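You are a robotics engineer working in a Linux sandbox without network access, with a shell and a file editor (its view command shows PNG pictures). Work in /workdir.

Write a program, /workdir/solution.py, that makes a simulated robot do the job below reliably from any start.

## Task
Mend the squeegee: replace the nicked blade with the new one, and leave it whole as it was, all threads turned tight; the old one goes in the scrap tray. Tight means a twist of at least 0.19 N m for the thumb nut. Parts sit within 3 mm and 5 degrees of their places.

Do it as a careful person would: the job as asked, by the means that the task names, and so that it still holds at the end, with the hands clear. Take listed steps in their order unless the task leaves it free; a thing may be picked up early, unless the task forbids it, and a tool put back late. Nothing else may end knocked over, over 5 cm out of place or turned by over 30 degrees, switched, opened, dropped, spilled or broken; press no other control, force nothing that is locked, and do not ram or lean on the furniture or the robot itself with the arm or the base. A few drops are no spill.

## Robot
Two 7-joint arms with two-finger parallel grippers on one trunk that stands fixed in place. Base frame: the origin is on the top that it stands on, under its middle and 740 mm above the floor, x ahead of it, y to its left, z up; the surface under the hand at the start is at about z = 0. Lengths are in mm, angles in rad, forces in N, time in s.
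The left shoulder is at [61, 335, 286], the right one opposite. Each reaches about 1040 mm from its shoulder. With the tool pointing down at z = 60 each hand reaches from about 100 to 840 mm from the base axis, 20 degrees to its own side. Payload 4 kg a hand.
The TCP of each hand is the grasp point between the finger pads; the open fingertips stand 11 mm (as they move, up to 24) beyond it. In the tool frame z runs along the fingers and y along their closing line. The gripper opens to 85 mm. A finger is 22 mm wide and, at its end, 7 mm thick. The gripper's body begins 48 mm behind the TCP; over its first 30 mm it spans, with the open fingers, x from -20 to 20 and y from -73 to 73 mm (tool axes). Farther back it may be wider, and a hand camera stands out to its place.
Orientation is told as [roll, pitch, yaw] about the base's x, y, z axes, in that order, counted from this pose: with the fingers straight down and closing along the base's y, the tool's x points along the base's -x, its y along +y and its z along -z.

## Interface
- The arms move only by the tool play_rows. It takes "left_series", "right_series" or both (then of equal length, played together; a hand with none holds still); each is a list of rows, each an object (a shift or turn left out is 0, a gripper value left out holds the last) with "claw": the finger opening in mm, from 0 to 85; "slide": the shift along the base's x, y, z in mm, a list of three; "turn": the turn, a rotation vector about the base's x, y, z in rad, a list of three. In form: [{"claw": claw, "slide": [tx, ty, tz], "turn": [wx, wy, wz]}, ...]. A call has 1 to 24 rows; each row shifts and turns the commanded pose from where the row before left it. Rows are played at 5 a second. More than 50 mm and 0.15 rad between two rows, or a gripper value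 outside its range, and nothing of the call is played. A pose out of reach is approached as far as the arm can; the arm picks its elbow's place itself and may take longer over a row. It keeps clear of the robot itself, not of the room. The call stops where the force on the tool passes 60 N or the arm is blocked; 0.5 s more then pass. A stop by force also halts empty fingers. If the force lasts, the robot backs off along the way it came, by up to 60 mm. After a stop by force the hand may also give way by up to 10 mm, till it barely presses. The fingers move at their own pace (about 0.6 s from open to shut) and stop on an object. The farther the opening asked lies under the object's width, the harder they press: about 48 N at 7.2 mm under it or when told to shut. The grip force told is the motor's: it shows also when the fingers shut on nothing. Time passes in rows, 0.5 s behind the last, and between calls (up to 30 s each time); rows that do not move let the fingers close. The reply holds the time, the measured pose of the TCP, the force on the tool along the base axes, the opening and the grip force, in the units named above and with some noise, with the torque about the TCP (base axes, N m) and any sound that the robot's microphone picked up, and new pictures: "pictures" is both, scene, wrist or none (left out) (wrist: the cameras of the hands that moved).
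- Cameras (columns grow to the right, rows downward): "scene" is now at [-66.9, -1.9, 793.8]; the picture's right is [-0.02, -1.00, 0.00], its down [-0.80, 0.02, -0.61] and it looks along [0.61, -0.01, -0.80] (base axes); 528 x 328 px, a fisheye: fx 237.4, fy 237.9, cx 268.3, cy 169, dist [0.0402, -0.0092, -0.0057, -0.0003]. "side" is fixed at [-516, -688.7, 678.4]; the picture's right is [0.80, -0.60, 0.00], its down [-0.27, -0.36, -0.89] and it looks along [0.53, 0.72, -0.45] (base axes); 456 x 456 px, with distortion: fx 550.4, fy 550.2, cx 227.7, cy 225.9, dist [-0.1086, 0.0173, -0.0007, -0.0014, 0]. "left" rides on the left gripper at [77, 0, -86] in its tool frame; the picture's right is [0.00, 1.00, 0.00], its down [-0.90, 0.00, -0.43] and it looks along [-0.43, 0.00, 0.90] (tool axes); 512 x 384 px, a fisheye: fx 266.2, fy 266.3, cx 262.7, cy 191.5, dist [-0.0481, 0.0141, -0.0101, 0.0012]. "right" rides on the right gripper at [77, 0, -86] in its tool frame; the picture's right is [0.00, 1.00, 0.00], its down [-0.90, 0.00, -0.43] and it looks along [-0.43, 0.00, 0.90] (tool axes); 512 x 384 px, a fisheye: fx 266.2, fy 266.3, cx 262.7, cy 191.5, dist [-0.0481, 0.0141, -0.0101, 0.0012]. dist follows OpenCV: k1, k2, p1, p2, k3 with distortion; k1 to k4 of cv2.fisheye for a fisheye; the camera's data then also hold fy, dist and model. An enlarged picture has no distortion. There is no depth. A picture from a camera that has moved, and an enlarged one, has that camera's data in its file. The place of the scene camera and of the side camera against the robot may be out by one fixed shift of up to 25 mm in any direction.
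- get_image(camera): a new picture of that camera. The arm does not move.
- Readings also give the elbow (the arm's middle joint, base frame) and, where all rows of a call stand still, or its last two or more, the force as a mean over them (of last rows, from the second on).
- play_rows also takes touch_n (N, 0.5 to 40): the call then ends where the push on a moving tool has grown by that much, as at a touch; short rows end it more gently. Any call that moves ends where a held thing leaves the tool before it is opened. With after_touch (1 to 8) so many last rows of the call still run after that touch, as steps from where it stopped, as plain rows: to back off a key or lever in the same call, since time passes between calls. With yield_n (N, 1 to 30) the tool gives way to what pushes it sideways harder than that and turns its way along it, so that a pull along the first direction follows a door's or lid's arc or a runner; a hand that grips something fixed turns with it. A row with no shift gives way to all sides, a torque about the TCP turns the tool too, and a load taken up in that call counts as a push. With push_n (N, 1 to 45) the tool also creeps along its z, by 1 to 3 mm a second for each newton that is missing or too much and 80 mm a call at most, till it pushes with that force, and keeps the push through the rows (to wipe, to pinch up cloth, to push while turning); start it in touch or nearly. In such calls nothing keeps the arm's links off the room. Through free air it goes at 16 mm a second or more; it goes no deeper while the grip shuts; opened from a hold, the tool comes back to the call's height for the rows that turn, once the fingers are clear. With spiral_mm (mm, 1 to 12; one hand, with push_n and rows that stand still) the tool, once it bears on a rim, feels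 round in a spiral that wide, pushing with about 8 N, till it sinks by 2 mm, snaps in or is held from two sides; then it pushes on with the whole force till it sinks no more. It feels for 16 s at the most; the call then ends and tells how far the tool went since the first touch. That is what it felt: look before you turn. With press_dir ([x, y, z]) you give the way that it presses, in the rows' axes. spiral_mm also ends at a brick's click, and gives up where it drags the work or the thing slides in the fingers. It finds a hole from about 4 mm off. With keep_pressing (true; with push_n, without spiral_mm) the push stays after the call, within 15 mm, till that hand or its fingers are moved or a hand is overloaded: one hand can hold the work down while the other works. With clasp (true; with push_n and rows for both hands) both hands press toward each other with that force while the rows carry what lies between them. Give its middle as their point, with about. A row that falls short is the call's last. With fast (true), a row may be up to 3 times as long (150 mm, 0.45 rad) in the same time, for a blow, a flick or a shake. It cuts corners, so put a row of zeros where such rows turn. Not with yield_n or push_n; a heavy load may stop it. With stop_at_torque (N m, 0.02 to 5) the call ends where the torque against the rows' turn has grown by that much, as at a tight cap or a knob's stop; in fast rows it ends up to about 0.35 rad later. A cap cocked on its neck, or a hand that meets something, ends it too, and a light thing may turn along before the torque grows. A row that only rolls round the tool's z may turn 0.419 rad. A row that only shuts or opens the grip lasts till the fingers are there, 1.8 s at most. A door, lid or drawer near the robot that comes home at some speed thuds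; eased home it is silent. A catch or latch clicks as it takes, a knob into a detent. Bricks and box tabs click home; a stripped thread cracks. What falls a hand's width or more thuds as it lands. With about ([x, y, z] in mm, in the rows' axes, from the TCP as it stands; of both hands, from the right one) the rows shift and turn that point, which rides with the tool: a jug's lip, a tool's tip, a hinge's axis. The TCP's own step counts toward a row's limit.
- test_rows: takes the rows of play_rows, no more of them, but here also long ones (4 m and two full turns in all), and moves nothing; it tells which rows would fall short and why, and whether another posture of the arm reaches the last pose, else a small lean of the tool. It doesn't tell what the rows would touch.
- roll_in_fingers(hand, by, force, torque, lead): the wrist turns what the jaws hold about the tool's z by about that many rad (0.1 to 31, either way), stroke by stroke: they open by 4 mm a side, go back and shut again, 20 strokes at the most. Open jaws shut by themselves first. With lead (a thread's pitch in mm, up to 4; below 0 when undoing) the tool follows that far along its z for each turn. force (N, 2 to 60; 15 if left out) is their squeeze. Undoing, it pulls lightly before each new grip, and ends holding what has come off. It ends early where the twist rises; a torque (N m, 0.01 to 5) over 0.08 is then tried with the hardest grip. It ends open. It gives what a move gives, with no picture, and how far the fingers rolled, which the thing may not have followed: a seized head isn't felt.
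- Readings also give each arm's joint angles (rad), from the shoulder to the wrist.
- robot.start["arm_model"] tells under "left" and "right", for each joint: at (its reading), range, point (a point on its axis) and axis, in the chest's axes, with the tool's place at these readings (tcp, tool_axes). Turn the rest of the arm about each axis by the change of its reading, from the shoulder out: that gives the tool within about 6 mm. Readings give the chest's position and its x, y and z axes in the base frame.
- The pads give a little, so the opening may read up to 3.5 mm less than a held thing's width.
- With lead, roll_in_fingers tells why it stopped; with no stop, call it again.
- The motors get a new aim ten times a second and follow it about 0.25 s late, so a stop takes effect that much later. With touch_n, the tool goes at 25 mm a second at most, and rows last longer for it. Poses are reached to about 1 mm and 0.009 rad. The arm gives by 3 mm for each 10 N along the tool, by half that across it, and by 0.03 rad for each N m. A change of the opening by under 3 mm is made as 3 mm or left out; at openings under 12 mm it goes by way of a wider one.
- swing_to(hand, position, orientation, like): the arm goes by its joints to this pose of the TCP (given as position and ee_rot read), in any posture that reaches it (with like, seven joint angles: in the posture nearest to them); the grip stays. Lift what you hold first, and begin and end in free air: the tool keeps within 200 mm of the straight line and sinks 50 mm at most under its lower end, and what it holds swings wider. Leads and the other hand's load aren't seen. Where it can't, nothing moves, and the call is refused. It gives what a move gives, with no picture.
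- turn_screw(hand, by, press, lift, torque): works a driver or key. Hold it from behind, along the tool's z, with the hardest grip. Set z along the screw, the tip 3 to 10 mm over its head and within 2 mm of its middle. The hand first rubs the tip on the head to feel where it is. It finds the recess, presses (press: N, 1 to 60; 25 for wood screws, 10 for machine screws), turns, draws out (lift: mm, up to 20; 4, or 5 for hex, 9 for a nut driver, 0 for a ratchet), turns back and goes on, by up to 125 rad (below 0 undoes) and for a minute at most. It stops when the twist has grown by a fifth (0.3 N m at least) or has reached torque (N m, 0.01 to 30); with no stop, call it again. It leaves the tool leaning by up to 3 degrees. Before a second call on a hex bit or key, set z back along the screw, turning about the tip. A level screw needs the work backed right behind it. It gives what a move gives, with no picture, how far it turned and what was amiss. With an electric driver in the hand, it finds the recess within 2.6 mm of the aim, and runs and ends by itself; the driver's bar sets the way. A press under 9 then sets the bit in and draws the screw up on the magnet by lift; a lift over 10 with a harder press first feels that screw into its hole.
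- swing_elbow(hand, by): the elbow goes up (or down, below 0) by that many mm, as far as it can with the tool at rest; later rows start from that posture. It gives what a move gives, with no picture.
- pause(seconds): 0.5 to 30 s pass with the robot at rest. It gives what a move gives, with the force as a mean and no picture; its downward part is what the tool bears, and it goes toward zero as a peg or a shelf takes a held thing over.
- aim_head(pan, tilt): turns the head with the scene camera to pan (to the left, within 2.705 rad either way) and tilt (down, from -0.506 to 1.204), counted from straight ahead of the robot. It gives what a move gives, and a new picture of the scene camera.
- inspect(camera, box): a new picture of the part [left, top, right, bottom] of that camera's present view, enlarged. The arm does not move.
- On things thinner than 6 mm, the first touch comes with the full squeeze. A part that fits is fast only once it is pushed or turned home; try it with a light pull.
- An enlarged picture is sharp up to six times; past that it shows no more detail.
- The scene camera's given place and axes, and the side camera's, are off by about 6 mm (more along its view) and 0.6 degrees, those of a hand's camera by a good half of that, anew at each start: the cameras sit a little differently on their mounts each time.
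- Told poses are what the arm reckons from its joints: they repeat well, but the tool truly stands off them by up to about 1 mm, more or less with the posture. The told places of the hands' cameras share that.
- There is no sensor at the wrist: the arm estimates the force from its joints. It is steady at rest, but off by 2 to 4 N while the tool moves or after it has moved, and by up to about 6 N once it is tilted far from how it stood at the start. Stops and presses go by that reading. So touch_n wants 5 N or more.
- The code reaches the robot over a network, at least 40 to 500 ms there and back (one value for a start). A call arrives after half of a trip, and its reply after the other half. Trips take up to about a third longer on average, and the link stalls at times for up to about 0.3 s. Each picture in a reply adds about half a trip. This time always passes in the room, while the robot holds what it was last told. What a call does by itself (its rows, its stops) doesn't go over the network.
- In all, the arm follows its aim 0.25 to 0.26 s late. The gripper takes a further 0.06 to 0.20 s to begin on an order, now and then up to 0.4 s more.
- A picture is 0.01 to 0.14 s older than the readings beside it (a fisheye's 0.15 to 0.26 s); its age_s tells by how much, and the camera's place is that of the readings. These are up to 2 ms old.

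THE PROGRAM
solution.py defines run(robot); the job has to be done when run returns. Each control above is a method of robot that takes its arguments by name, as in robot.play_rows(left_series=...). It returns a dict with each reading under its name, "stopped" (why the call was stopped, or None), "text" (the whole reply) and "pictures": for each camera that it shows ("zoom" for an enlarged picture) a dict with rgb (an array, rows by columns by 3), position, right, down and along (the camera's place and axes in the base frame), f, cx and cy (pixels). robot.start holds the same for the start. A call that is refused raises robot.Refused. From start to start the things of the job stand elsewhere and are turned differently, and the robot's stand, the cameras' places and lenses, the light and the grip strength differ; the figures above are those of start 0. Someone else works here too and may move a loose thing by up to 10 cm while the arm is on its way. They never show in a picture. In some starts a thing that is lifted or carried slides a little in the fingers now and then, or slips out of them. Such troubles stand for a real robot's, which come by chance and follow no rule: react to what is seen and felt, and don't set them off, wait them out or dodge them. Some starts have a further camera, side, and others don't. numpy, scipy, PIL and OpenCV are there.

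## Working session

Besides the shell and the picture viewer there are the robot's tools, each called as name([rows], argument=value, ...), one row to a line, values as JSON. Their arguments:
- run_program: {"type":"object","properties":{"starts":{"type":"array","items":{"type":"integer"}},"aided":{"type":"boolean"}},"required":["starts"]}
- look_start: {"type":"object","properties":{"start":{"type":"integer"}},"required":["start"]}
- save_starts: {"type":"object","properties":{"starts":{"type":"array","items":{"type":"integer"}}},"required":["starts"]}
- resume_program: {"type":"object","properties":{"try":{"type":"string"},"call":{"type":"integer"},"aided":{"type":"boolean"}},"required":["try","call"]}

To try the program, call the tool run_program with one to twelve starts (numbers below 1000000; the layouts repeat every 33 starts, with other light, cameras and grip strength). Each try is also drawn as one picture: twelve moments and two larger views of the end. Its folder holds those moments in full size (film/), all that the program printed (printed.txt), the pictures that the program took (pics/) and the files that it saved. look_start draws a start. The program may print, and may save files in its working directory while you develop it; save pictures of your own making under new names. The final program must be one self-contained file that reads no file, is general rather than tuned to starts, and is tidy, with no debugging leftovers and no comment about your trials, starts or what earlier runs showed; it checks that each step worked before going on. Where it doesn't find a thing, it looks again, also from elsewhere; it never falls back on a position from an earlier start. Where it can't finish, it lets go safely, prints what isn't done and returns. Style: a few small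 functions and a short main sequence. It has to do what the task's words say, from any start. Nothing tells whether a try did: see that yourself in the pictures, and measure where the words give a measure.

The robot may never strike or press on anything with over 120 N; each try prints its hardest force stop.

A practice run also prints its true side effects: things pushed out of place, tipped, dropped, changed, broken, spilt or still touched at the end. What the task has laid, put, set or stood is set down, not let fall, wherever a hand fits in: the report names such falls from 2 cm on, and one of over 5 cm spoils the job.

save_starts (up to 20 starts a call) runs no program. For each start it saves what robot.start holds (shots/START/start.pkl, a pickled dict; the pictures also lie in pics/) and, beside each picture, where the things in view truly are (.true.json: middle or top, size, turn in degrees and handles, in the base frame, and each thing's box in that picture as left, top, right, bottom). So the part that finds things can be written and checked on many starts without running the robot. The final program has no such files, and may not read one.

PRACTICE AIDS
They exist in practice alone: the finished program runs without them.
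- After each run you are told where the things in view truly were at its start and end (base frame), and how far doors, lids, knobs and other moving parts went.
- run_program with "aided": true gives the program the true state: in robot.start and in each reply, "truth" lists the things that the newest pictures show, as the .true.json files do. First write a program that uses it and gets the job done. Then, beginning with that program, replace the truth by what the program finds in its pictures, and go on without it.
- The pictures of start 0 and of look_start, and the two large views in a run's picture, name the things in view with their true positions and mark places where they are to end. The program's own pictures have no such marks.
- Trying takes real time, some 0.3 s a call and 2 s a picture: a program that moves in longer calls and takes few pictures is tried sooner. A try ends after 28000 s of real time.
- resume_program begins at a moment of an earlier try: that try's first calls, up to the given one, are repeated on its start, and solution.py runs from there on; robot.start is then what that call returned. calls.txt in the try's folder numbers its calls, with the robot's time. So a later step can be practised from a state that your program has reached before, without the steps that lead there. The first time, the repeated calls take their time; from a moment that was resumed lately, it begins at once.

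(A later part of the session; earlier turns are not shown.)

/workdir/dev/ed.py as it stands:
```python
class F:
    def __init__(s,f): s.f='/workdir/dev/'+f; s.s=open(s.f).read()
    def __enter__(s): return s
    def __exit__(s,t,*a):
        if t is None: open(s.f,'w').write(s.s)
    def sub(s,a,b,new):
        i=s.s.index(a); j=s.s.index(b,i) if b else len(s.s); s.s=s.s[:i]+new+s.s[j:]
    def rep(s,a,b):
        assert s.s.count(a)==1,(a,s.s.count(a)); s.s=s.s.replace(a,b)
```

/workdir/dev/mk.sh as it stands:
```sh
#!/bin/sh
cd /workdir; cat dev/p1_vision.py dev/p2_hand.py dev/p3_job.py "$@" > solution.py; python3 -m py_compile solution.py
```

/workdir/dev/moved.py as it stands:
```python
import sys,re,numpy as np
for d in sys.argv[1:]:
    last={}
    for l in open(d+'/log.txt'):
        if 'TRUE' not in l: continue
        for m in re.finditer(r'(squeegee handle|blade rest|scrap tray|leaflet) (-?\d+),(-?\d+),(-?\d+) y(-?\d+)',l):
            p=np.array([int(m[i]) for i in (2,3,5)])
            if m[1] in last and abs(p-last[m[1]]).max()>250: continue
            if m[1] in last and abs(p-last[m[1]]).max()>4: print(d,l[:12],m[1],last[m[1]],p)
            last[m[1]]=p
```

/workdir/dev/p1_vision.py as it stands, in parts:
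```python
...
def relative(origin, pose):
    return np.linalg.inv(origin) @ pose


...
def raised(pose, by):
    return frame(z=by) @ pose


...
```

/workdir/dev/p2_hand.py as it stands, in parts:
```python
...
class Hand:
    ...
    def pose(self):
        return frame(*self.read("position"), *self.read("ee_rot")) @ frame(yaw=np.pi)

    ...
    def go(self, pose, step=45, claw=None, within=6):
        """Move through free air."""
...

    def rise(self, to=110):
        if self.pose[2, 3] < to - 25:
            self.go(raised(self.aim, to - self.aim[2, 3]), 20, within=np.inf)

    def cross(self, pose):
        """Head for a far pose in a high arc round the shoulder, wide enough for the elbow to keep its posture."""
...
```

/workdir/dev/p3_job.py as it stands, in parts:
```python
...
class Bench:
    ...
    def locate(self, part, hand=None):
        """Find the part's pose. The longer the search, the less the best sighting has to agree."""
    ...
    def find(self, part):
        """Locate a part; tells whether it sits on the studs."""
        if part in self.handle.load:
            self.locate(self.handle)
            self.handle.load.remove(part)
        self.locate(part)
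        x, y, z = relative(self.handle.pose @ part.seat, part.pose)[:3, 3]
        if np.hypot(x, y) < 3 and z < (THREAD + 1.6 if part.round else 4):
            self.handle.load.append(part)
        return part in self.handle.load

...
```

run_program(starts=[220,221,222,223,224,225,226,227,228,229,230])

```text
start 220: the program ran to its end; ended at 1473 s after 576 calls; force stops 0; side effects: none; picture: runs/036_start220/film.png
truly, at the start (base frame, mm): squeegee handle middle [277.0, -27.0, 18.0], turned -125.0 degrees; new blade middle [250.0, 292.0, 17.0], turned -90.0 degrees; clamp bar middle [250.0, -8.0, 25.0], turned -125.0 degrees; thumb nut middle [285.0, 43.0, 36.0], turned -125.0 degrees; thumb nut middle [214.0, -59.0, 36.0], turned -125.0 degrees; nicked blade middle [239.0, 0.0, 16.0], turned -125.0 degrees; scrap top [246.0, -350.0, 4.0], turned -71.0 degrees; leaflet middle [539.0, -58.0, 133.0], turned -88.0 degrees; blade rest middle [250.0, 292.0, 6.0], turned -90.0 degrees; scrap tray middle [246.0, -350.0, 15.0], turned -71.0 degrees; screen ink pot middle [620.0, -488.0, 65.0], turned -102.0 degrees
truly, at the end (base frame, mm): squeegee handle middle [279.0, -24.0, 18.0], turned -125.0 degrees; new blade middle [242.0, 3.0, 16.0], turned -125.0 degrees; clamp bar middle [252.0, -4.0, 25.0], turned -125.0 degrees; thumb nut middle [288.0, 46.0, 36.0], turned 69.0 degrees; thumb nut middle [216.0, -55.0, 36.0], turned 72.0 degrees; nicked blade middle [247.0, -350.0, 9.0], turned -71.0 degrees; scrap top [246.0, -350.0, 4.0], turned -71.0 degrees; cloud piece middle [344.0, -883.0, 12.0], turned -78.0 degrees; headland piece middle [232.0, -875.0, 12.0], turned -73.0 degrees; relief ink tin middle [620.0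, -712.0, 35.0], turned -84.0 degrees; sky piece middle [329.0, -1004.0, 12.0], turned -99.0 degrees; relief ink tin middle [640.0, -832.0, 28.0], turned -67.0 degrees; hull piece middle [219.0, -1012.0, 12.0], turned -104.0 degrees
The first nut resists with 0.37 N m.
The second nut resists with 0.31 N m.

start 221: the program ran to its end; ended at 1647 s after 628 calls; force stops 0; side effects: none; picture: runs/036_start221/film.png
truly, at the start (base frame, mm): squeegee handle middle [349.0, 25.0, 18.0], turned -61.0 degrees; new blade middle [309.0, 327.0, 17.0], turned -57.0 degrees; clamp bar middle [320.0, 9.0, 25.0], turned -61.0 degrees; thumb nut middle [289.0, 63.0, 36.0], turned -61.0 degrees; thumb nut middle [350.0, -45.0, 36.0], turned -61.0 degrees; nicked blade middle [308.0, 3.0, 16.0], turned -61.0 degrees; scrap top [303.0, -344.0, 4.0], turned -90.0 degrees; leaflet middle [571.0, -7.0, 133.0], turned -88.0 degrees; blade rest middle [309.0, 327.0, 6.0], turned -57.0 degrees; scrap tray middle [303.0, -344.0, 15.0], turned -90.0 degrees; screen ink pot middle [620.0, -488.0, 65.0], turned -102.0 degrees
truly, at the end (base frame, mm): squeegee handle middle [350.0, 26.0, 18.0], turned -60.0 degrees; new blade middle [310.0, 4.0, 16.0], turned -60.0 degrees; clamp bar middle [321.0, 10.0, 25.0], turned -61.0 degrees; thumb nut middle [291.0, 64.0, 36.0], turned 143.0 degrees; thumb nut middle [352.0, -44.0, 36.0], turned 140.0 degrees; nicked blade middle [303.0, -346.0, 9.0], turned -90.0 degrees; scrap top [303.0, -344.0, 4.0], turned -90.0 degrees; cloud piece middle [344.0, -883.0, 12.0], turned -78.0 degrees; headland piece middle [232.0, -875.0, 12.0], turned -73.0 degrees; relief ink tin middle [620.0, -712.0, 35.0], turned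 -84.0 degrees; sky piece middle [329.0, -1004.0, 12.0], turned -99.0 degrees; relief ink tin middle [640.0, -832.0, 28.0], turned -67.0 degrees; hull piece middle [219.0, -1012.0, 12.0], turned -104.0 degrees
The first nut resists with 0.26 N m.
The second nut resists with 0.32 N m.

start 222: the program ran to its end; ended at 1445 s after 618 calls; force stops 0; side effects: none; picture: runs/036_start222/film.png
truly, at the start (base frame, mm): squeegee handle middle [350.0, -186.0, 18.0], turned -52.0 degrees; new blade middle [120.0, -33.0, 17.0], turned -106.0 degrees; clamp bar middle [324.0, -206.0, 25.0], turned -52.0 degrees; thumb nut middle [286.0, -157.0, 36.0], turned -52.0 degrees; thumb nut middle [362.0, -255.0, 36.0], turned -52.0 degrees; nicked blade middle [313.0, -214.0, 16.0], turned -52.0 degrees; scrap top [294.0, -544.0, 4.0], turned -94.0 degrees; leaflet middle [593.0, -170.0, 133.0], turned -88.0 degrees; scrap tray middle [294.0, -544.0, 15.0], turned -94.0 degrees; screen ink pot middle [620.0, -688.0, 65.0], turned -102.0 degrees
truly, at the end (base frame, mm): squeegee handle middle [353.0, -193.0, 18.0], turned -56.0 degrees; new blade middle [316.0, -219.0, 16.0], turned -56.0 degrees; clamp bar middle [326.0, -212.0, 25.0], turned -56.0 degrees; thumb nut middle [291.0, -160.0, 36.0], turned 157.0 degrees; thumb nut middle [361.0, -262.0, 36.0], turned 140.0 degrees; nicked blade middle [294.0, -541.0, 9.0], turned -94.0 degrees; scrap top [294.0, -544.0, 4.0], turned -94.0 degrees; scrap tray middle [294.0, -544.0, 15.0], turned -94.0 degrees; screen ink pot middle [620.0, -688.0, 65.0], turned -102.0 degrees; relief ink tin middle [620.0, -912.0, 35.0], turned -84.0 degrees
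The first nut resists with 0.37 N m.
The second nut resists with 0.29 N m.

start 223: the program ran to its end; ended at 1671 s after 628 calls; force stops 0; side effects: none; picture: runs/036_start223/film.png
truly, at the start (base frame, mm): squeegee handle middle [345.0, -98.0, 18.0], turned -134.0 degrees; new blade middle [132.0, 96.0, 17.0], turned -70.0 degrees; clamp bar middle [321.0, -74.0, 25.0], turned -134.0 degrees; thumb nut middle [365.0, -30.0, 36.0], turned -134.0 degrees; thumb nut middle [278.0, -119.0, 36.0], turned -134.0 degrees; nicked blade middle [312.0, -65.0, 16.0], turned -134.0 degrees; scrap top [283.0, -381.0, 4.0], turned -98.0 degrees; leaflet middle [590.0, -21.0, 133.0], turned -87.0 degrees; scrap tray middle [283.0, -381.0, 15.0], turned -98.0 degrees; screen ink pot middle [620.0, -588.0, 65.0], turned -102.0 degrees
truly, at the end (base frame, mm): squeegee handle middle [348.0, -98.0, 18.0], turned -135.0 degrees; new blade middle [316.0, -66.0, 16.0], turned -135.0 degrees; clamp bar middle [325.0, -75.0, 25.0], turned -135.0 degrees; thumb nut middle [369.0, -31.0, 36.0], turned 81.0 degrees; thumb nut middle [281.0, -119.0, 36.0], turned 80.0 degrees; nicked blade middle [284.0, -383.0, 9.0], turned -98.0 degrees; scrap top [283.0, -381.0, 4.0], turned -98.0 degrees; cloud piece middle [344.0, -983.0, 12.0], turned -78.0 degrees; relief ink tin middle [620.0, -812.0, 35.0], turned -84.0 degrees; screen ink pot middle [620.0, -588.0, 65.0], turned -102.0 degrees; headland piece middle [233.0, -975.0, 12.0], turned -73.0 degrees
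The first nut resists with 0.35 N m.
The second nut resists with 0.44 N m.

start 224: the program ran to its end; ended at 1595 s after 690 calls; force stops 0; side effects: none; picture: runs/036_start224/film.png
truly, at the start (base frame, mm): squeegee handle middle [308.0, 31.0, 18.0], turned -14.0 degrees; new blade middle [340.0, 308.0, 17.0], turned -77.0 degrees; clamp bar middle [300.0, -1.0, 25.0], turned -14.0 degrees; thumb nut middle [240.0, 14.0, 36.0], turned -14.0 degrees; thumb nut middle [360.0, -16.0, 36.0], turned -14.0 degrees; nicked blade middle [297.0, -14.0, 16.0], turned -14.0 degrees; scrap top [249.0, -316.0, 4.0], turned -117.0 degrees; leaflet middle [540.0, 9.0, 133.0], turned -90.0 degrees; screen ink pot middle [620.0, -488.0, 65.0], turned -102.0 degrees; scrap tray middle [249.0, -316.0, 15.0], turned -117.0 degrees; blade rest middle [340.0, 308.0, 6.0], turned -77.0 degrees
truly, at the end (base frame, mm): squeegee handle middle [312.0, 29.0, 18.0], turned -14.0 degrees; new blade middle [301.0, -16.0, 16.0], turned -14.0 degrees; clamp bar middle [305.0, -3.0, 25.0], turned -14.0 degrees; thumb nut middle [244.0, 12.0, 36.0], turned -171.0 degrees; thumb nut middle [364.0, -17.0, 36.0], turned -154.0 degrees; nicked blade middle [250.0, -315.0, 9.0], turned -117.0 degrees; scrap top [249.0, -316.0, 4.0], turned -117.0 degrees; cloud piece middle [344.0, -883.0, 12.0], turned -78.0 degrees; headland piece middle [232.0, -875.0, 12.0], turned -73.0 degrees; relief ink tin middle [620.0, -712.0, 35.0], turned -84.0 degrees; sky piece middle [329.0, -1004.0, 12.0], turned -99.0 degrees; relief ink tin middle [640.0, -832.0, 28.0], turned -67.0 degrees; hull piece middle [219.0, -1012.0, 12.0], turned -104.0 degrees
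Setback: the clamp bar is not in the fingers.
The first nut resists with 0.25 N m.
The second nut resists with 0.29 N m.

start 225: the program ran to its end; ended at 1554 s after 599 calls; force stops 0; side effects: none; picture: runs/036_start225/film.png
truly, at the start (base frame, mm): squeegee handle middle [307.0, 44.0, 18.0], turned -34.0 degrees; new blade middle [274.0, 301.0, 17.0], turned -109.0 degrees; clamp bar middle [289.0, 16.0, 25.0], turned -34.0 degrees; thumb nut middle [238.0, 51.0, 36.0], turned -34.0 degrees; thumb nut middle [340.0, -18.0, 36.0], turned -34.0 degrees; nicked blade middle [281.0, 6.0, 16.0], turned -34.0 degrees; scrap top [305.0, -276.0, 4.0], turned -81.0 degrees; leaflet middle [570.0, -95.0, 133.0], turned -91.0 degrees; scrap tray middle [305.0, -276.0, 15.0], turned -81.0 degrees; blade rest middle [274.0, 301.0, 6.0], turned -109.0 degrees; screen ink pot middle [620.0, -488.0, 65.0], turned -102.0 degrees
truly, at the end (base frame, mm): squeegee handle middle [310.0, 47.0, 18.0], turned -35.0 degrees; new blade middle [284.0, 9.0, 16.0], turned -35.0 degrees; clamp bar middle [291.0, 20.0, 25.0], turned -35.0 degrees; thumb nut middle [240.0, 55.0, 36.0], turned 170.0 degrees; thumb nut middle [342.0, -16.0, 36.0], turned -176.0 degrees; nicked blade middle [303.0, -276.0, 9.0], turned -81.0 degrees; scrap top [305.0, -276.0, 4.0], turned -81.0 degrees; cloud piece middle [344.0, -883.0, 12.0], turned -78.0 degrees; headland piece middle [232.0, -875.0, 12.0], turned -73.0 degrees; relief ink tin middle [620.0, -712.0, 35.0], turned -84.0 degrees; sky piece middle [330.0, -1004.0, 12.0], turned -99.0 degrees; relief ink tin middle [640.0, -832.0, 28.0], turned -67.0 degrees; hull piece middle [220.0, -1012.0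, 12.0], turned -104.0 degrees
The first nut resists with 0.26 N m.
The second nut resists with 0.25 N m.

start 226: the program ran to its end; ended at 1506 s after 641 calls; force stops 0; side effects: none; picture: runs/036_start226/film.png
truly, at the start (base frame, mm): squeegee handle middle [244.0, 169.0, 18.0], turned -24.0 degrees; new blade middle [302.0, 417.0, 17.0], turned -64.0 degrees; clamp bar middle [230.0, 138.0, 25.0], turned -24.0 degrees; thumb nut middle [174.0, 164.0, 36.0], turned -24.0 degrees; thumb nut middle [287.0, 113.0, 36.0], turned -24.0 degrees; nicked blade middle [225.0, 127.0, 16.0], turned -24.0 degrees; scrap top [232.0, -89.0, 4.0], turned -167.0 degrees; leaflet middle [531.0, 101.0, 133.0], turned -78.0 degrees; scrap tray middle [232.0, -89.0, 15.0], turned -167.0 degrees; blade rest middle [302.0, 417.0, 6.0], turned -64.0 degrees
truly, at the end (base frame, mm): squeegee handle middle [243.0, 172.0, 18.0], turned -24.0 degrees; new blade middle [224.0, 129.0, 16.0], turned -24.0 degrees; clamp bar middle [230.0, 141.0, 25.0], turned -24.0 degrees; thumb nut middle [173.0, 167.0, 36.0], turned 177.0 degrees; thumb nut middle [286.0, 117.0, 36.0], turned -165.0 degrees; nicked blade middle [231.0, -89.0, 9.0], turned 14.0 degrees; scrap top [232.0, -89.0, 4.0], turned -167.0 degrees; cloud piece middle [344.0, -783.0, 12.0], turned -78.0 degrees; headland piece middle [232.0, -775.0, 12.0], turned -73.0 degrees; sky piece middle [329.0, -904.0, 12.0], turned -99.0 degrees; hull piece middle [219.0, -912.0, 12.0], turned -104.0 degrees; relief ink tin middle [620.0, -612.0, 35.0], turned -84.0 degrees; relief ink tin middle [640.0, -732.0, 28.0], turned -67.0 degrees
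The first nut resists with 0.33 N m.
The second nut resists with 0.30 N m.

start 227: the program ran to its end; ended at 1641 s after 618 calls; force stops 0; side effects: none; picture: runs/036_start227/film.png
truly, at the start (base frame, mm): squeegee handle middle [293.0, 13.0, 18.0], turned -99.0 degrees; new blade middle [241.0, 278.0, 17.0], turned -91.0 degrees; clamp bar middle [261.0, 18.0, 25.0], turned -99.0 degrees; thumb nut middle [271.0, 79.0, 36.0], turned -99.0 degrees; thumb nut middle [251.0, -43.0, 36.0], turned -99.0 degrees; nicked blade middle [248.0, 20.0, 16.0], turned -99.0 degrees; scrap top [255.0, -332.0, 4.0], turned -76.0 degrees; leaflet middle [522.0, 15.0, 133.0], turned -100.0 degrees; screen ink pot middle [620.0, -488.0, 65.0], turned -102.0 degrees; blade rest middle [241.0, 278.0, 6.0], turned -91.0 degrees; scrap tray middle [255.0, -332.0, 15.0], turned -76.0 degrees
truly, at the end (base frame, mm): squeegee handle middle [295.0, 15.0, 18.0], turned -101.0 degrees; new blade middle [250.0, 25.0, 16.0], turned -101.0 degrees; clamp bar middle [262.0, 21.0, 25.0], turned -101.0 degrees; thumb nut middle [274.0, 82.0, 36.0], turned 99.0 degrees; thumb nut middle [251.0, -39.0, 36.0], turned 100.0 degrees; nicked blade middle [255.0, -334.0, 9.0], turned -76.0 degrees; scrap top [255.0, -332.0, 4.0], turned -76.0 degrees; cloud piece middle [344.0, -883.0, 12.0], turned -78.0 degrees; headland piece middle [232.0, -875.0, 12.0], turned -73.0 degrees; relief ink tin middle [620.0, -712.0, 35.0], turned -84.0 degrees; sky piece middle [330.0, -1004.0, 12.0], turned -99.0 degrees; relief ink tin middle [640.0, -832.0, 28.0], turned -67.0 degrees; hull piece middle [220.0, -1012.0, 12.0], turned -104.0 degrees
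Setback: the first nut has slid in the fingers.
The first nut resists with 0.36 N m.
The second nut resists with 0.36 N m.

start 228: the program ran to its end; ended at 1606 s after 666 calls; force stops 0; side effects: none; picture: runs/036_start228/film.png
truly, at the start (base frame, mm): squeegee handle middle [323.0, 52.0, 18.0], turned -147.0 degrees; new blade middle [165.0, 321.0, 17.0], turned -92.0 degrees; clamp bar middle [305.0, 80.0, 25.0], turned -147.0 degrees; thumb nut middle [357.0, 113.0, 36.0], turned -147.0 degrees; thumb nut middle [253.0, 46.0, 36.0], turned -147.0 degrees; nicked blade middle [298.0, 91.0, 16.0], turned -147.0 degrees; scrap top [345.0, -233.0, 4.0], turned -114.0 degrees; scrap tray middle [345.0, -233.0, 15.0], turned -114.0 degrees; leaflet middle [593.0, 75.0, 133.0], turned -92.0 degrees; screen ink pot middle [620.0, -388.0, 65.0], turned -102.0 degrees; blade rest middle [165.0, 321.0, 6.0], turned -92.0 degrees
truly, at the end (base frame, mm): squeegee handle middle [325.0, 57.0, 18.0], turned -148.0 degrees; new blade middle [300.0, 96.0, 16.0], turned -148.0 degrees; clamp bar middle [307.0, 85.0, 25.0], turned -148.0 degrees; thumb nut middle [360.0, 118.0, 36.0], turned 71.0 degrees; thumb nut middle [255.0, 51.0, 36.0], turned 46.0 degrees; nicked blade middle [344.0, -234.0, 9.0], turned -114.0 degrees; scrap top [345.0, -233.0, 4.0], turned -114.0 degrees; cloud piece middle [344.0, -783.0, 12.0], turned -78.0 degrees; headland piece middle [232.0, -775.0, 12.0], turned -73.0 degrees; sky piece middle [329.0, -904.0, 12.0], turned -99.0 degrees; hull piece middle [219.0, -912.0, 12.0], turned -104.0 degrees; relief ink tin middle [640.0, -732.0, 28.0], turned -67.0 degrees; relief ink tin middle [620.0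, -612.0, 35.0], turned -84.0 degrees
Setback: the nicked blade is not in the fingers.
The first nut resists with 0.36 N m.
The second nut resists with 0.36 N m.

start 229: the program ran to its end; ended at 1458 s after 583 calls; force stops 0; side effects: none; picture: runs/036_start229/film.png
truly, at the start (base frame, mm): squeegee handle middle [156.0, 56.0, 18.0], turned -103.0 degrees; new blade middle [281.0, 394.0, 17.0], turned -66.0 degrees; clamp bar middle [124.0, 64.0, 25.0], turned -103.0 degrees; thumb nut middle [138.0, 124.0, 36.0], turned -103.0 degrees; thumb nut middle [110.0, 3.0, 36.0], turned -103.0 degrees; nicked blade middle [111.0, 67.0, 16.0], turned -103.0 degrees; scrap top [273.0, -232.0, 4.0], turned -102.0 degrees; leaflet middle [521.0, -16.0, 133.0], turned -93.0 degrees; blade rest middle [281.0, 394.0, 6.0], turned -66.0 degrees; scrap tray middle [273.0, -232.0, 15.0], turned -102.0 degrees
truly, at the end (base frame, mm): squeegee handle middle [155.0, 59.0, 18.0], turned -103.0 degrees; new blade middle [111.0, 69.0, 16.0], turned -103.0 degrees; clamp bar middle [123.0, 67.0, 25.0], turned -103.0 degrees; thumb nut middle [137.0, 127.0, 36.0], turned 99.0 degrees; thumb nut middle [110.0, 6.0, 36.0], turned 115.0 degrees; nicked blade middle [273.0, -231.0, 9.0], turned -102.0 degrees; scrap top [273.0, -232.0, 4.0], turned -102.0 degrees; cloud piece middle [294.0, -833.0, 12.0], turned -78.0 degrees; headland piece middle [182.0, -825.0, 12.0], turned -73.0 degrees; relief ink tin middle [570.0, -662.0, 35.0], turned -84.0 degrees; sky piece middle [279.0, -954.0, 12.0], turned -99.0 degrees; relief ink tin middle [590.0, -782.0, 28.0], turned -67.0 degrees; hull piece middle [169.0, -962.0, 12.0], turned -104.0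 degrees
The first nut resists with 0.34 N m.
The second nut resists with 0.30 N m.

start 230: the program ran to its end; ended at 1481 s after 579 calls; force stops 0; side effects: none; picture: runs/036_start230/film.png
truly, at the start (base frame, mm): squeegee handle middle [315.0, -36.0, 18.0], turned -73.0 degrees; new blade middle [219.0, 280.0, 17.0], turned -102.0 degrees; clamp bar middle [283.0, -46.0, 25.0], turned -73.0 degrees; thumb nut middle [266.0, 14.0, 36.0], turned -73.0 degrees; thumb nut middle [301.0, -105.0, 36.0], turned -73.0 degrees; nicked blade middle [271.0, -49.0, 16.0], turned -73.0 degrees; scrap top [230.0, -319.0, 4.0], turned -85.0 degrees; leaflet middle [530.0, -13.0, 133.0], turned -92.0 degrees; scrap tray middle [230.0, -319.0, 15.0], turned -85.0 degrees; blade rest middle [219.0, 280.0, 6.0], turned -102.0 degrees
truly, at the end (base frame, mm): squeegee handle middle [316.0, -35.0, 18.0], turned -74.0 degrees; new blade middle [272.0, -47.0, 16.0], turned -75.0 degrees; clamp bar middle [284.0, -43.0, 25.0], turned -75.0 degrees; thumb nut middle [267.0, 16.0, 36.0], turned 130.0 degrees; thumb nut middle [301.0, -104.0, 36.0], turned 146.0 degrees; nicked blade middle [231.0, -320.0, 9.0], turned -85.0 degrees; scrap top [230.0, -319.0, 4.0], turned -85.0 degrees; cloud piece middle [294.0, -933.0, 12.0], turned -78.0 degrees; relief ink tin middle [570.0, -762.0, 35.0], turned -84.0 degrees; screen ink pot middle [570.0, -538.0, 65.0], turned -102.0 degrees; headland piece middle [183.0, -925.0, 12.0], turned -73.0 degrees; relief ink tin middle [590.0, -882.0, 28.0], turned -67.0 degrees
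The first nut resists with 0.26 N m.
The second nut resists with 0.35 N m.
```

```bash
cd /workdir/runs; n=$(grep -m1 '>> tighten first' 034_start206/log.txt | awk '{print $1}'); ../dev/lg 034_start206 $n 999 'measure|find|run_nut|twist' 120 | sed -E 's/measure ([a-z ]+) \[[^]]*\] ->/\1/' | head -34;  python3 ../dev/moved.py 036_start*; ../dev/seat 036_start*
```

```text
345 clamp bar (0.94,[142.1 2.8 21.1 0.1 -0.1 -10.8])
345 find clamp bar -> True 
351 first nut (1.02,[310.9 -9.6 0.4 0.1 -0.3 -9.9])
351 find first nut -> False 
357 handle (0.98,[142.2 3.1 0 0 0 -10.7])
381 first nut (1.01,[125.3 -56.9 35.8 0 0 -10.9])
381 find first nut -> False 
387 handle (0.99,[137.5 3.2 0 0 0 -12])
411 first nut (1.00,[119.3 -58.9 35.2 0 0.1 -11.8])
411 find first nut -> False 
417 handle (0.97,[132.9 1.5 0 0 0 -13.2])
441 first nut (1.01,[120.3 -60 35.3 -0.1 -0 -13.1])
441 find first nut -> True 
441 >> run_nut first nut -5.32
495 twist_tight first nut -> 0.31 
501 handle (0.98,[134 0.3 0 0 0 -12.9])
507 first nut (1.01,[120.3 -59.6 29.8 0 0 -12.9])
507 find first nut -> True 
513 second nut (1.02,[150.8 198.7 0.4 0 0 -10.2])
513 find second nut -> False 
519 handle (0.98,[134.1 0.3 0 0 0 -12.9])
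543 second nut (0.99,[148.8 60.5 36 -0.1 0.2 -12.9])
543 find second nut -> True 
543 >> run_nut second nut -5.60
588 twist_tight second nut -> 0.31 
594 handle (0.98,[134.4 1.2 0 0 0 -13.6])
600 second nut (0.99,[149.3 61.6 29.7 0 0 -13.6])
600 find second nut -> True 
220: (0.34)-0.5 (0.06)-0.2  221: (0.23)-0.2 (0.25)0.0  222: (1.22)-0.1 (-0.32)1.1 -0.3  223: (0.13)-0.2 (0.78)-0.7  224: (0.24)-0.1 (0.78)-0.6  225: (0.37)-0.5 (0.30)-0.3  226: (-0.10)-0.3 (-0.24)-0.1  227: (0.04)(0.30)0.1 (1.12)-0.2  228: (0.30)-0.2 (0.02)-0.1  229: (0.12)0.0 (0.72)-0.2  230: (0.13)-0.2 (0.37)-0.1  
```

```bash
cd /workdir/runs; awk '$1>=364 && $1<=380' 034_start206/log.txt | grep -E '\. [lr] |fit' | sed -E 's/^ *([0-9]+) +[0-9.]+/\1/; s/ +/ /g; s/, /,/g; s/\{.touch_n.: 7\}/touch/; s/Tz [-0-9.]+ //' | cut -c1-150
```

```text
364 . r 2 [310.8,-9.4,26.5] [-0.002,0.0,-1.745] F [-0.1,-1.7,-0.8] gap 24.8 40.9 j [1.4 0.8 0.8 1.3] 
365 . r 12 [311.1,-9.5,72.1] [-0.002,0.0,-1.745] F [-0.9,-1.7,-3.6] gap 24.8 40.9 j [1.5 0.7 0.8 1.2] 
366 . r 12 [136.4,-28.2,71.0] [0.0,0.0,-1.754] F [0.6,-0.3,-0.8] gap 24.8 41.2 j [2. 0.6 0.9 0.9] 
367 . r 10 touch [136.2,-27.4,55.5] [-0.002,0.0,-1.763] F [1.6,-1.6,-0.3] gap 24.8 40.1 j [1.9 0.6 0.8 1. ] stopped in row 10 (right hand): the force 
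368 . r 4 [136.6,-27.9,70.8] [-0.002,0.0,-1.763] F [0.4,-2.3,-3.0] gap 24.8 40.7 j [2. 0.6 0.9 0.9] 
369 . r 4 [102.6,10.3,70.6] [0.0,0.0,-1.761] F [1.1,-2.8,-0.4] gap 24.8 40.7 j [2.1 0.6 0.9 0.7] 
371 fit v075 [102.7 9.8 45.8 0.0 0.0 -10.9] -> ([102.9 10.1 45.8 0.0 0.0 -10.9],0.79)
371 fit v075 [142.2 3.1 0.0 0.0 0.0 -10.7] -> ([142.5 2.9 0.0 0.0 0.0 -10.7],0.91)
372 . r 5 [130.6,-58.3,71.0] [-0.002,0.0,-1.763] F [-0.5,0.8,-1.8] gap 24.8 41.0 j [2. 0.5 0.9 1. ] 
373 . r 8 touch [130.6,-58.1,61.1] [-0.002,0.0,-1.763] F [-0.1,-1.7,-0.2] gap 24.8 40.3 j [1.9 0.5 0.8 1. ] stopped in row 7 (right hand): the force o
374 . r 1 [130.4,-58.2,61.0] [-0.003,0.0,-1.758] F [-1.1,-0.8,-1.6] gap 36.0 0.2 j [1.9 0.5 0.8 1. ] 
375 . r 3 [131.1,-58.6,110.0] [-0.003,0.002,-1.758] F [-1.5,0.2,-1.5] gap 36.0 0.0 j [2.1 0.4 1. 0.8] 
376 . r 7 [118.2,-66.1,96.6] [0.0,0.0,-2.622] F [-1.0,-3.1,0.3] gap 84.8 0.1 j [2.3 0.6 1.3 0.1] 
379 . r 12 [138.6,-70.5,96.7] [0.002,-0.002,-1.014] F [0.2,-2.8,-3.3] gap 84.8 0.1 j [1.9 0.4 0.8 1.4] 
```

```bash
cd /workdir/dev; cat > e19.py <<'EOF'
from ed import F
with F('p2_hand.py') as f:
    f.rep('''    def rise(self, to=110):
''','''    def rise(self, to=110):
        """Go straight up, slowly while the fingers may still be round something."""
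        if self.pose[2, 3] < 68:
            self.go(raised(self.aim, 16), 4, within=np.inf)
''')
with F('p3_job.py') as f:
    f.rep('''        self.locate(part)
        x, y, z = relative(''','''        self.locate(part)
        if 3 <= np.hypot(*relative(self.handle.pose @ part.seat, part.pose)[:2, 3]) < 25:
            self.locate(self.handle)    # it may have shifted along with the part
        x, y, z = relative(''')
EOF
python3 e19.py; ./mk.sh dev/p9_debug.py
```

```text
(no output)
```

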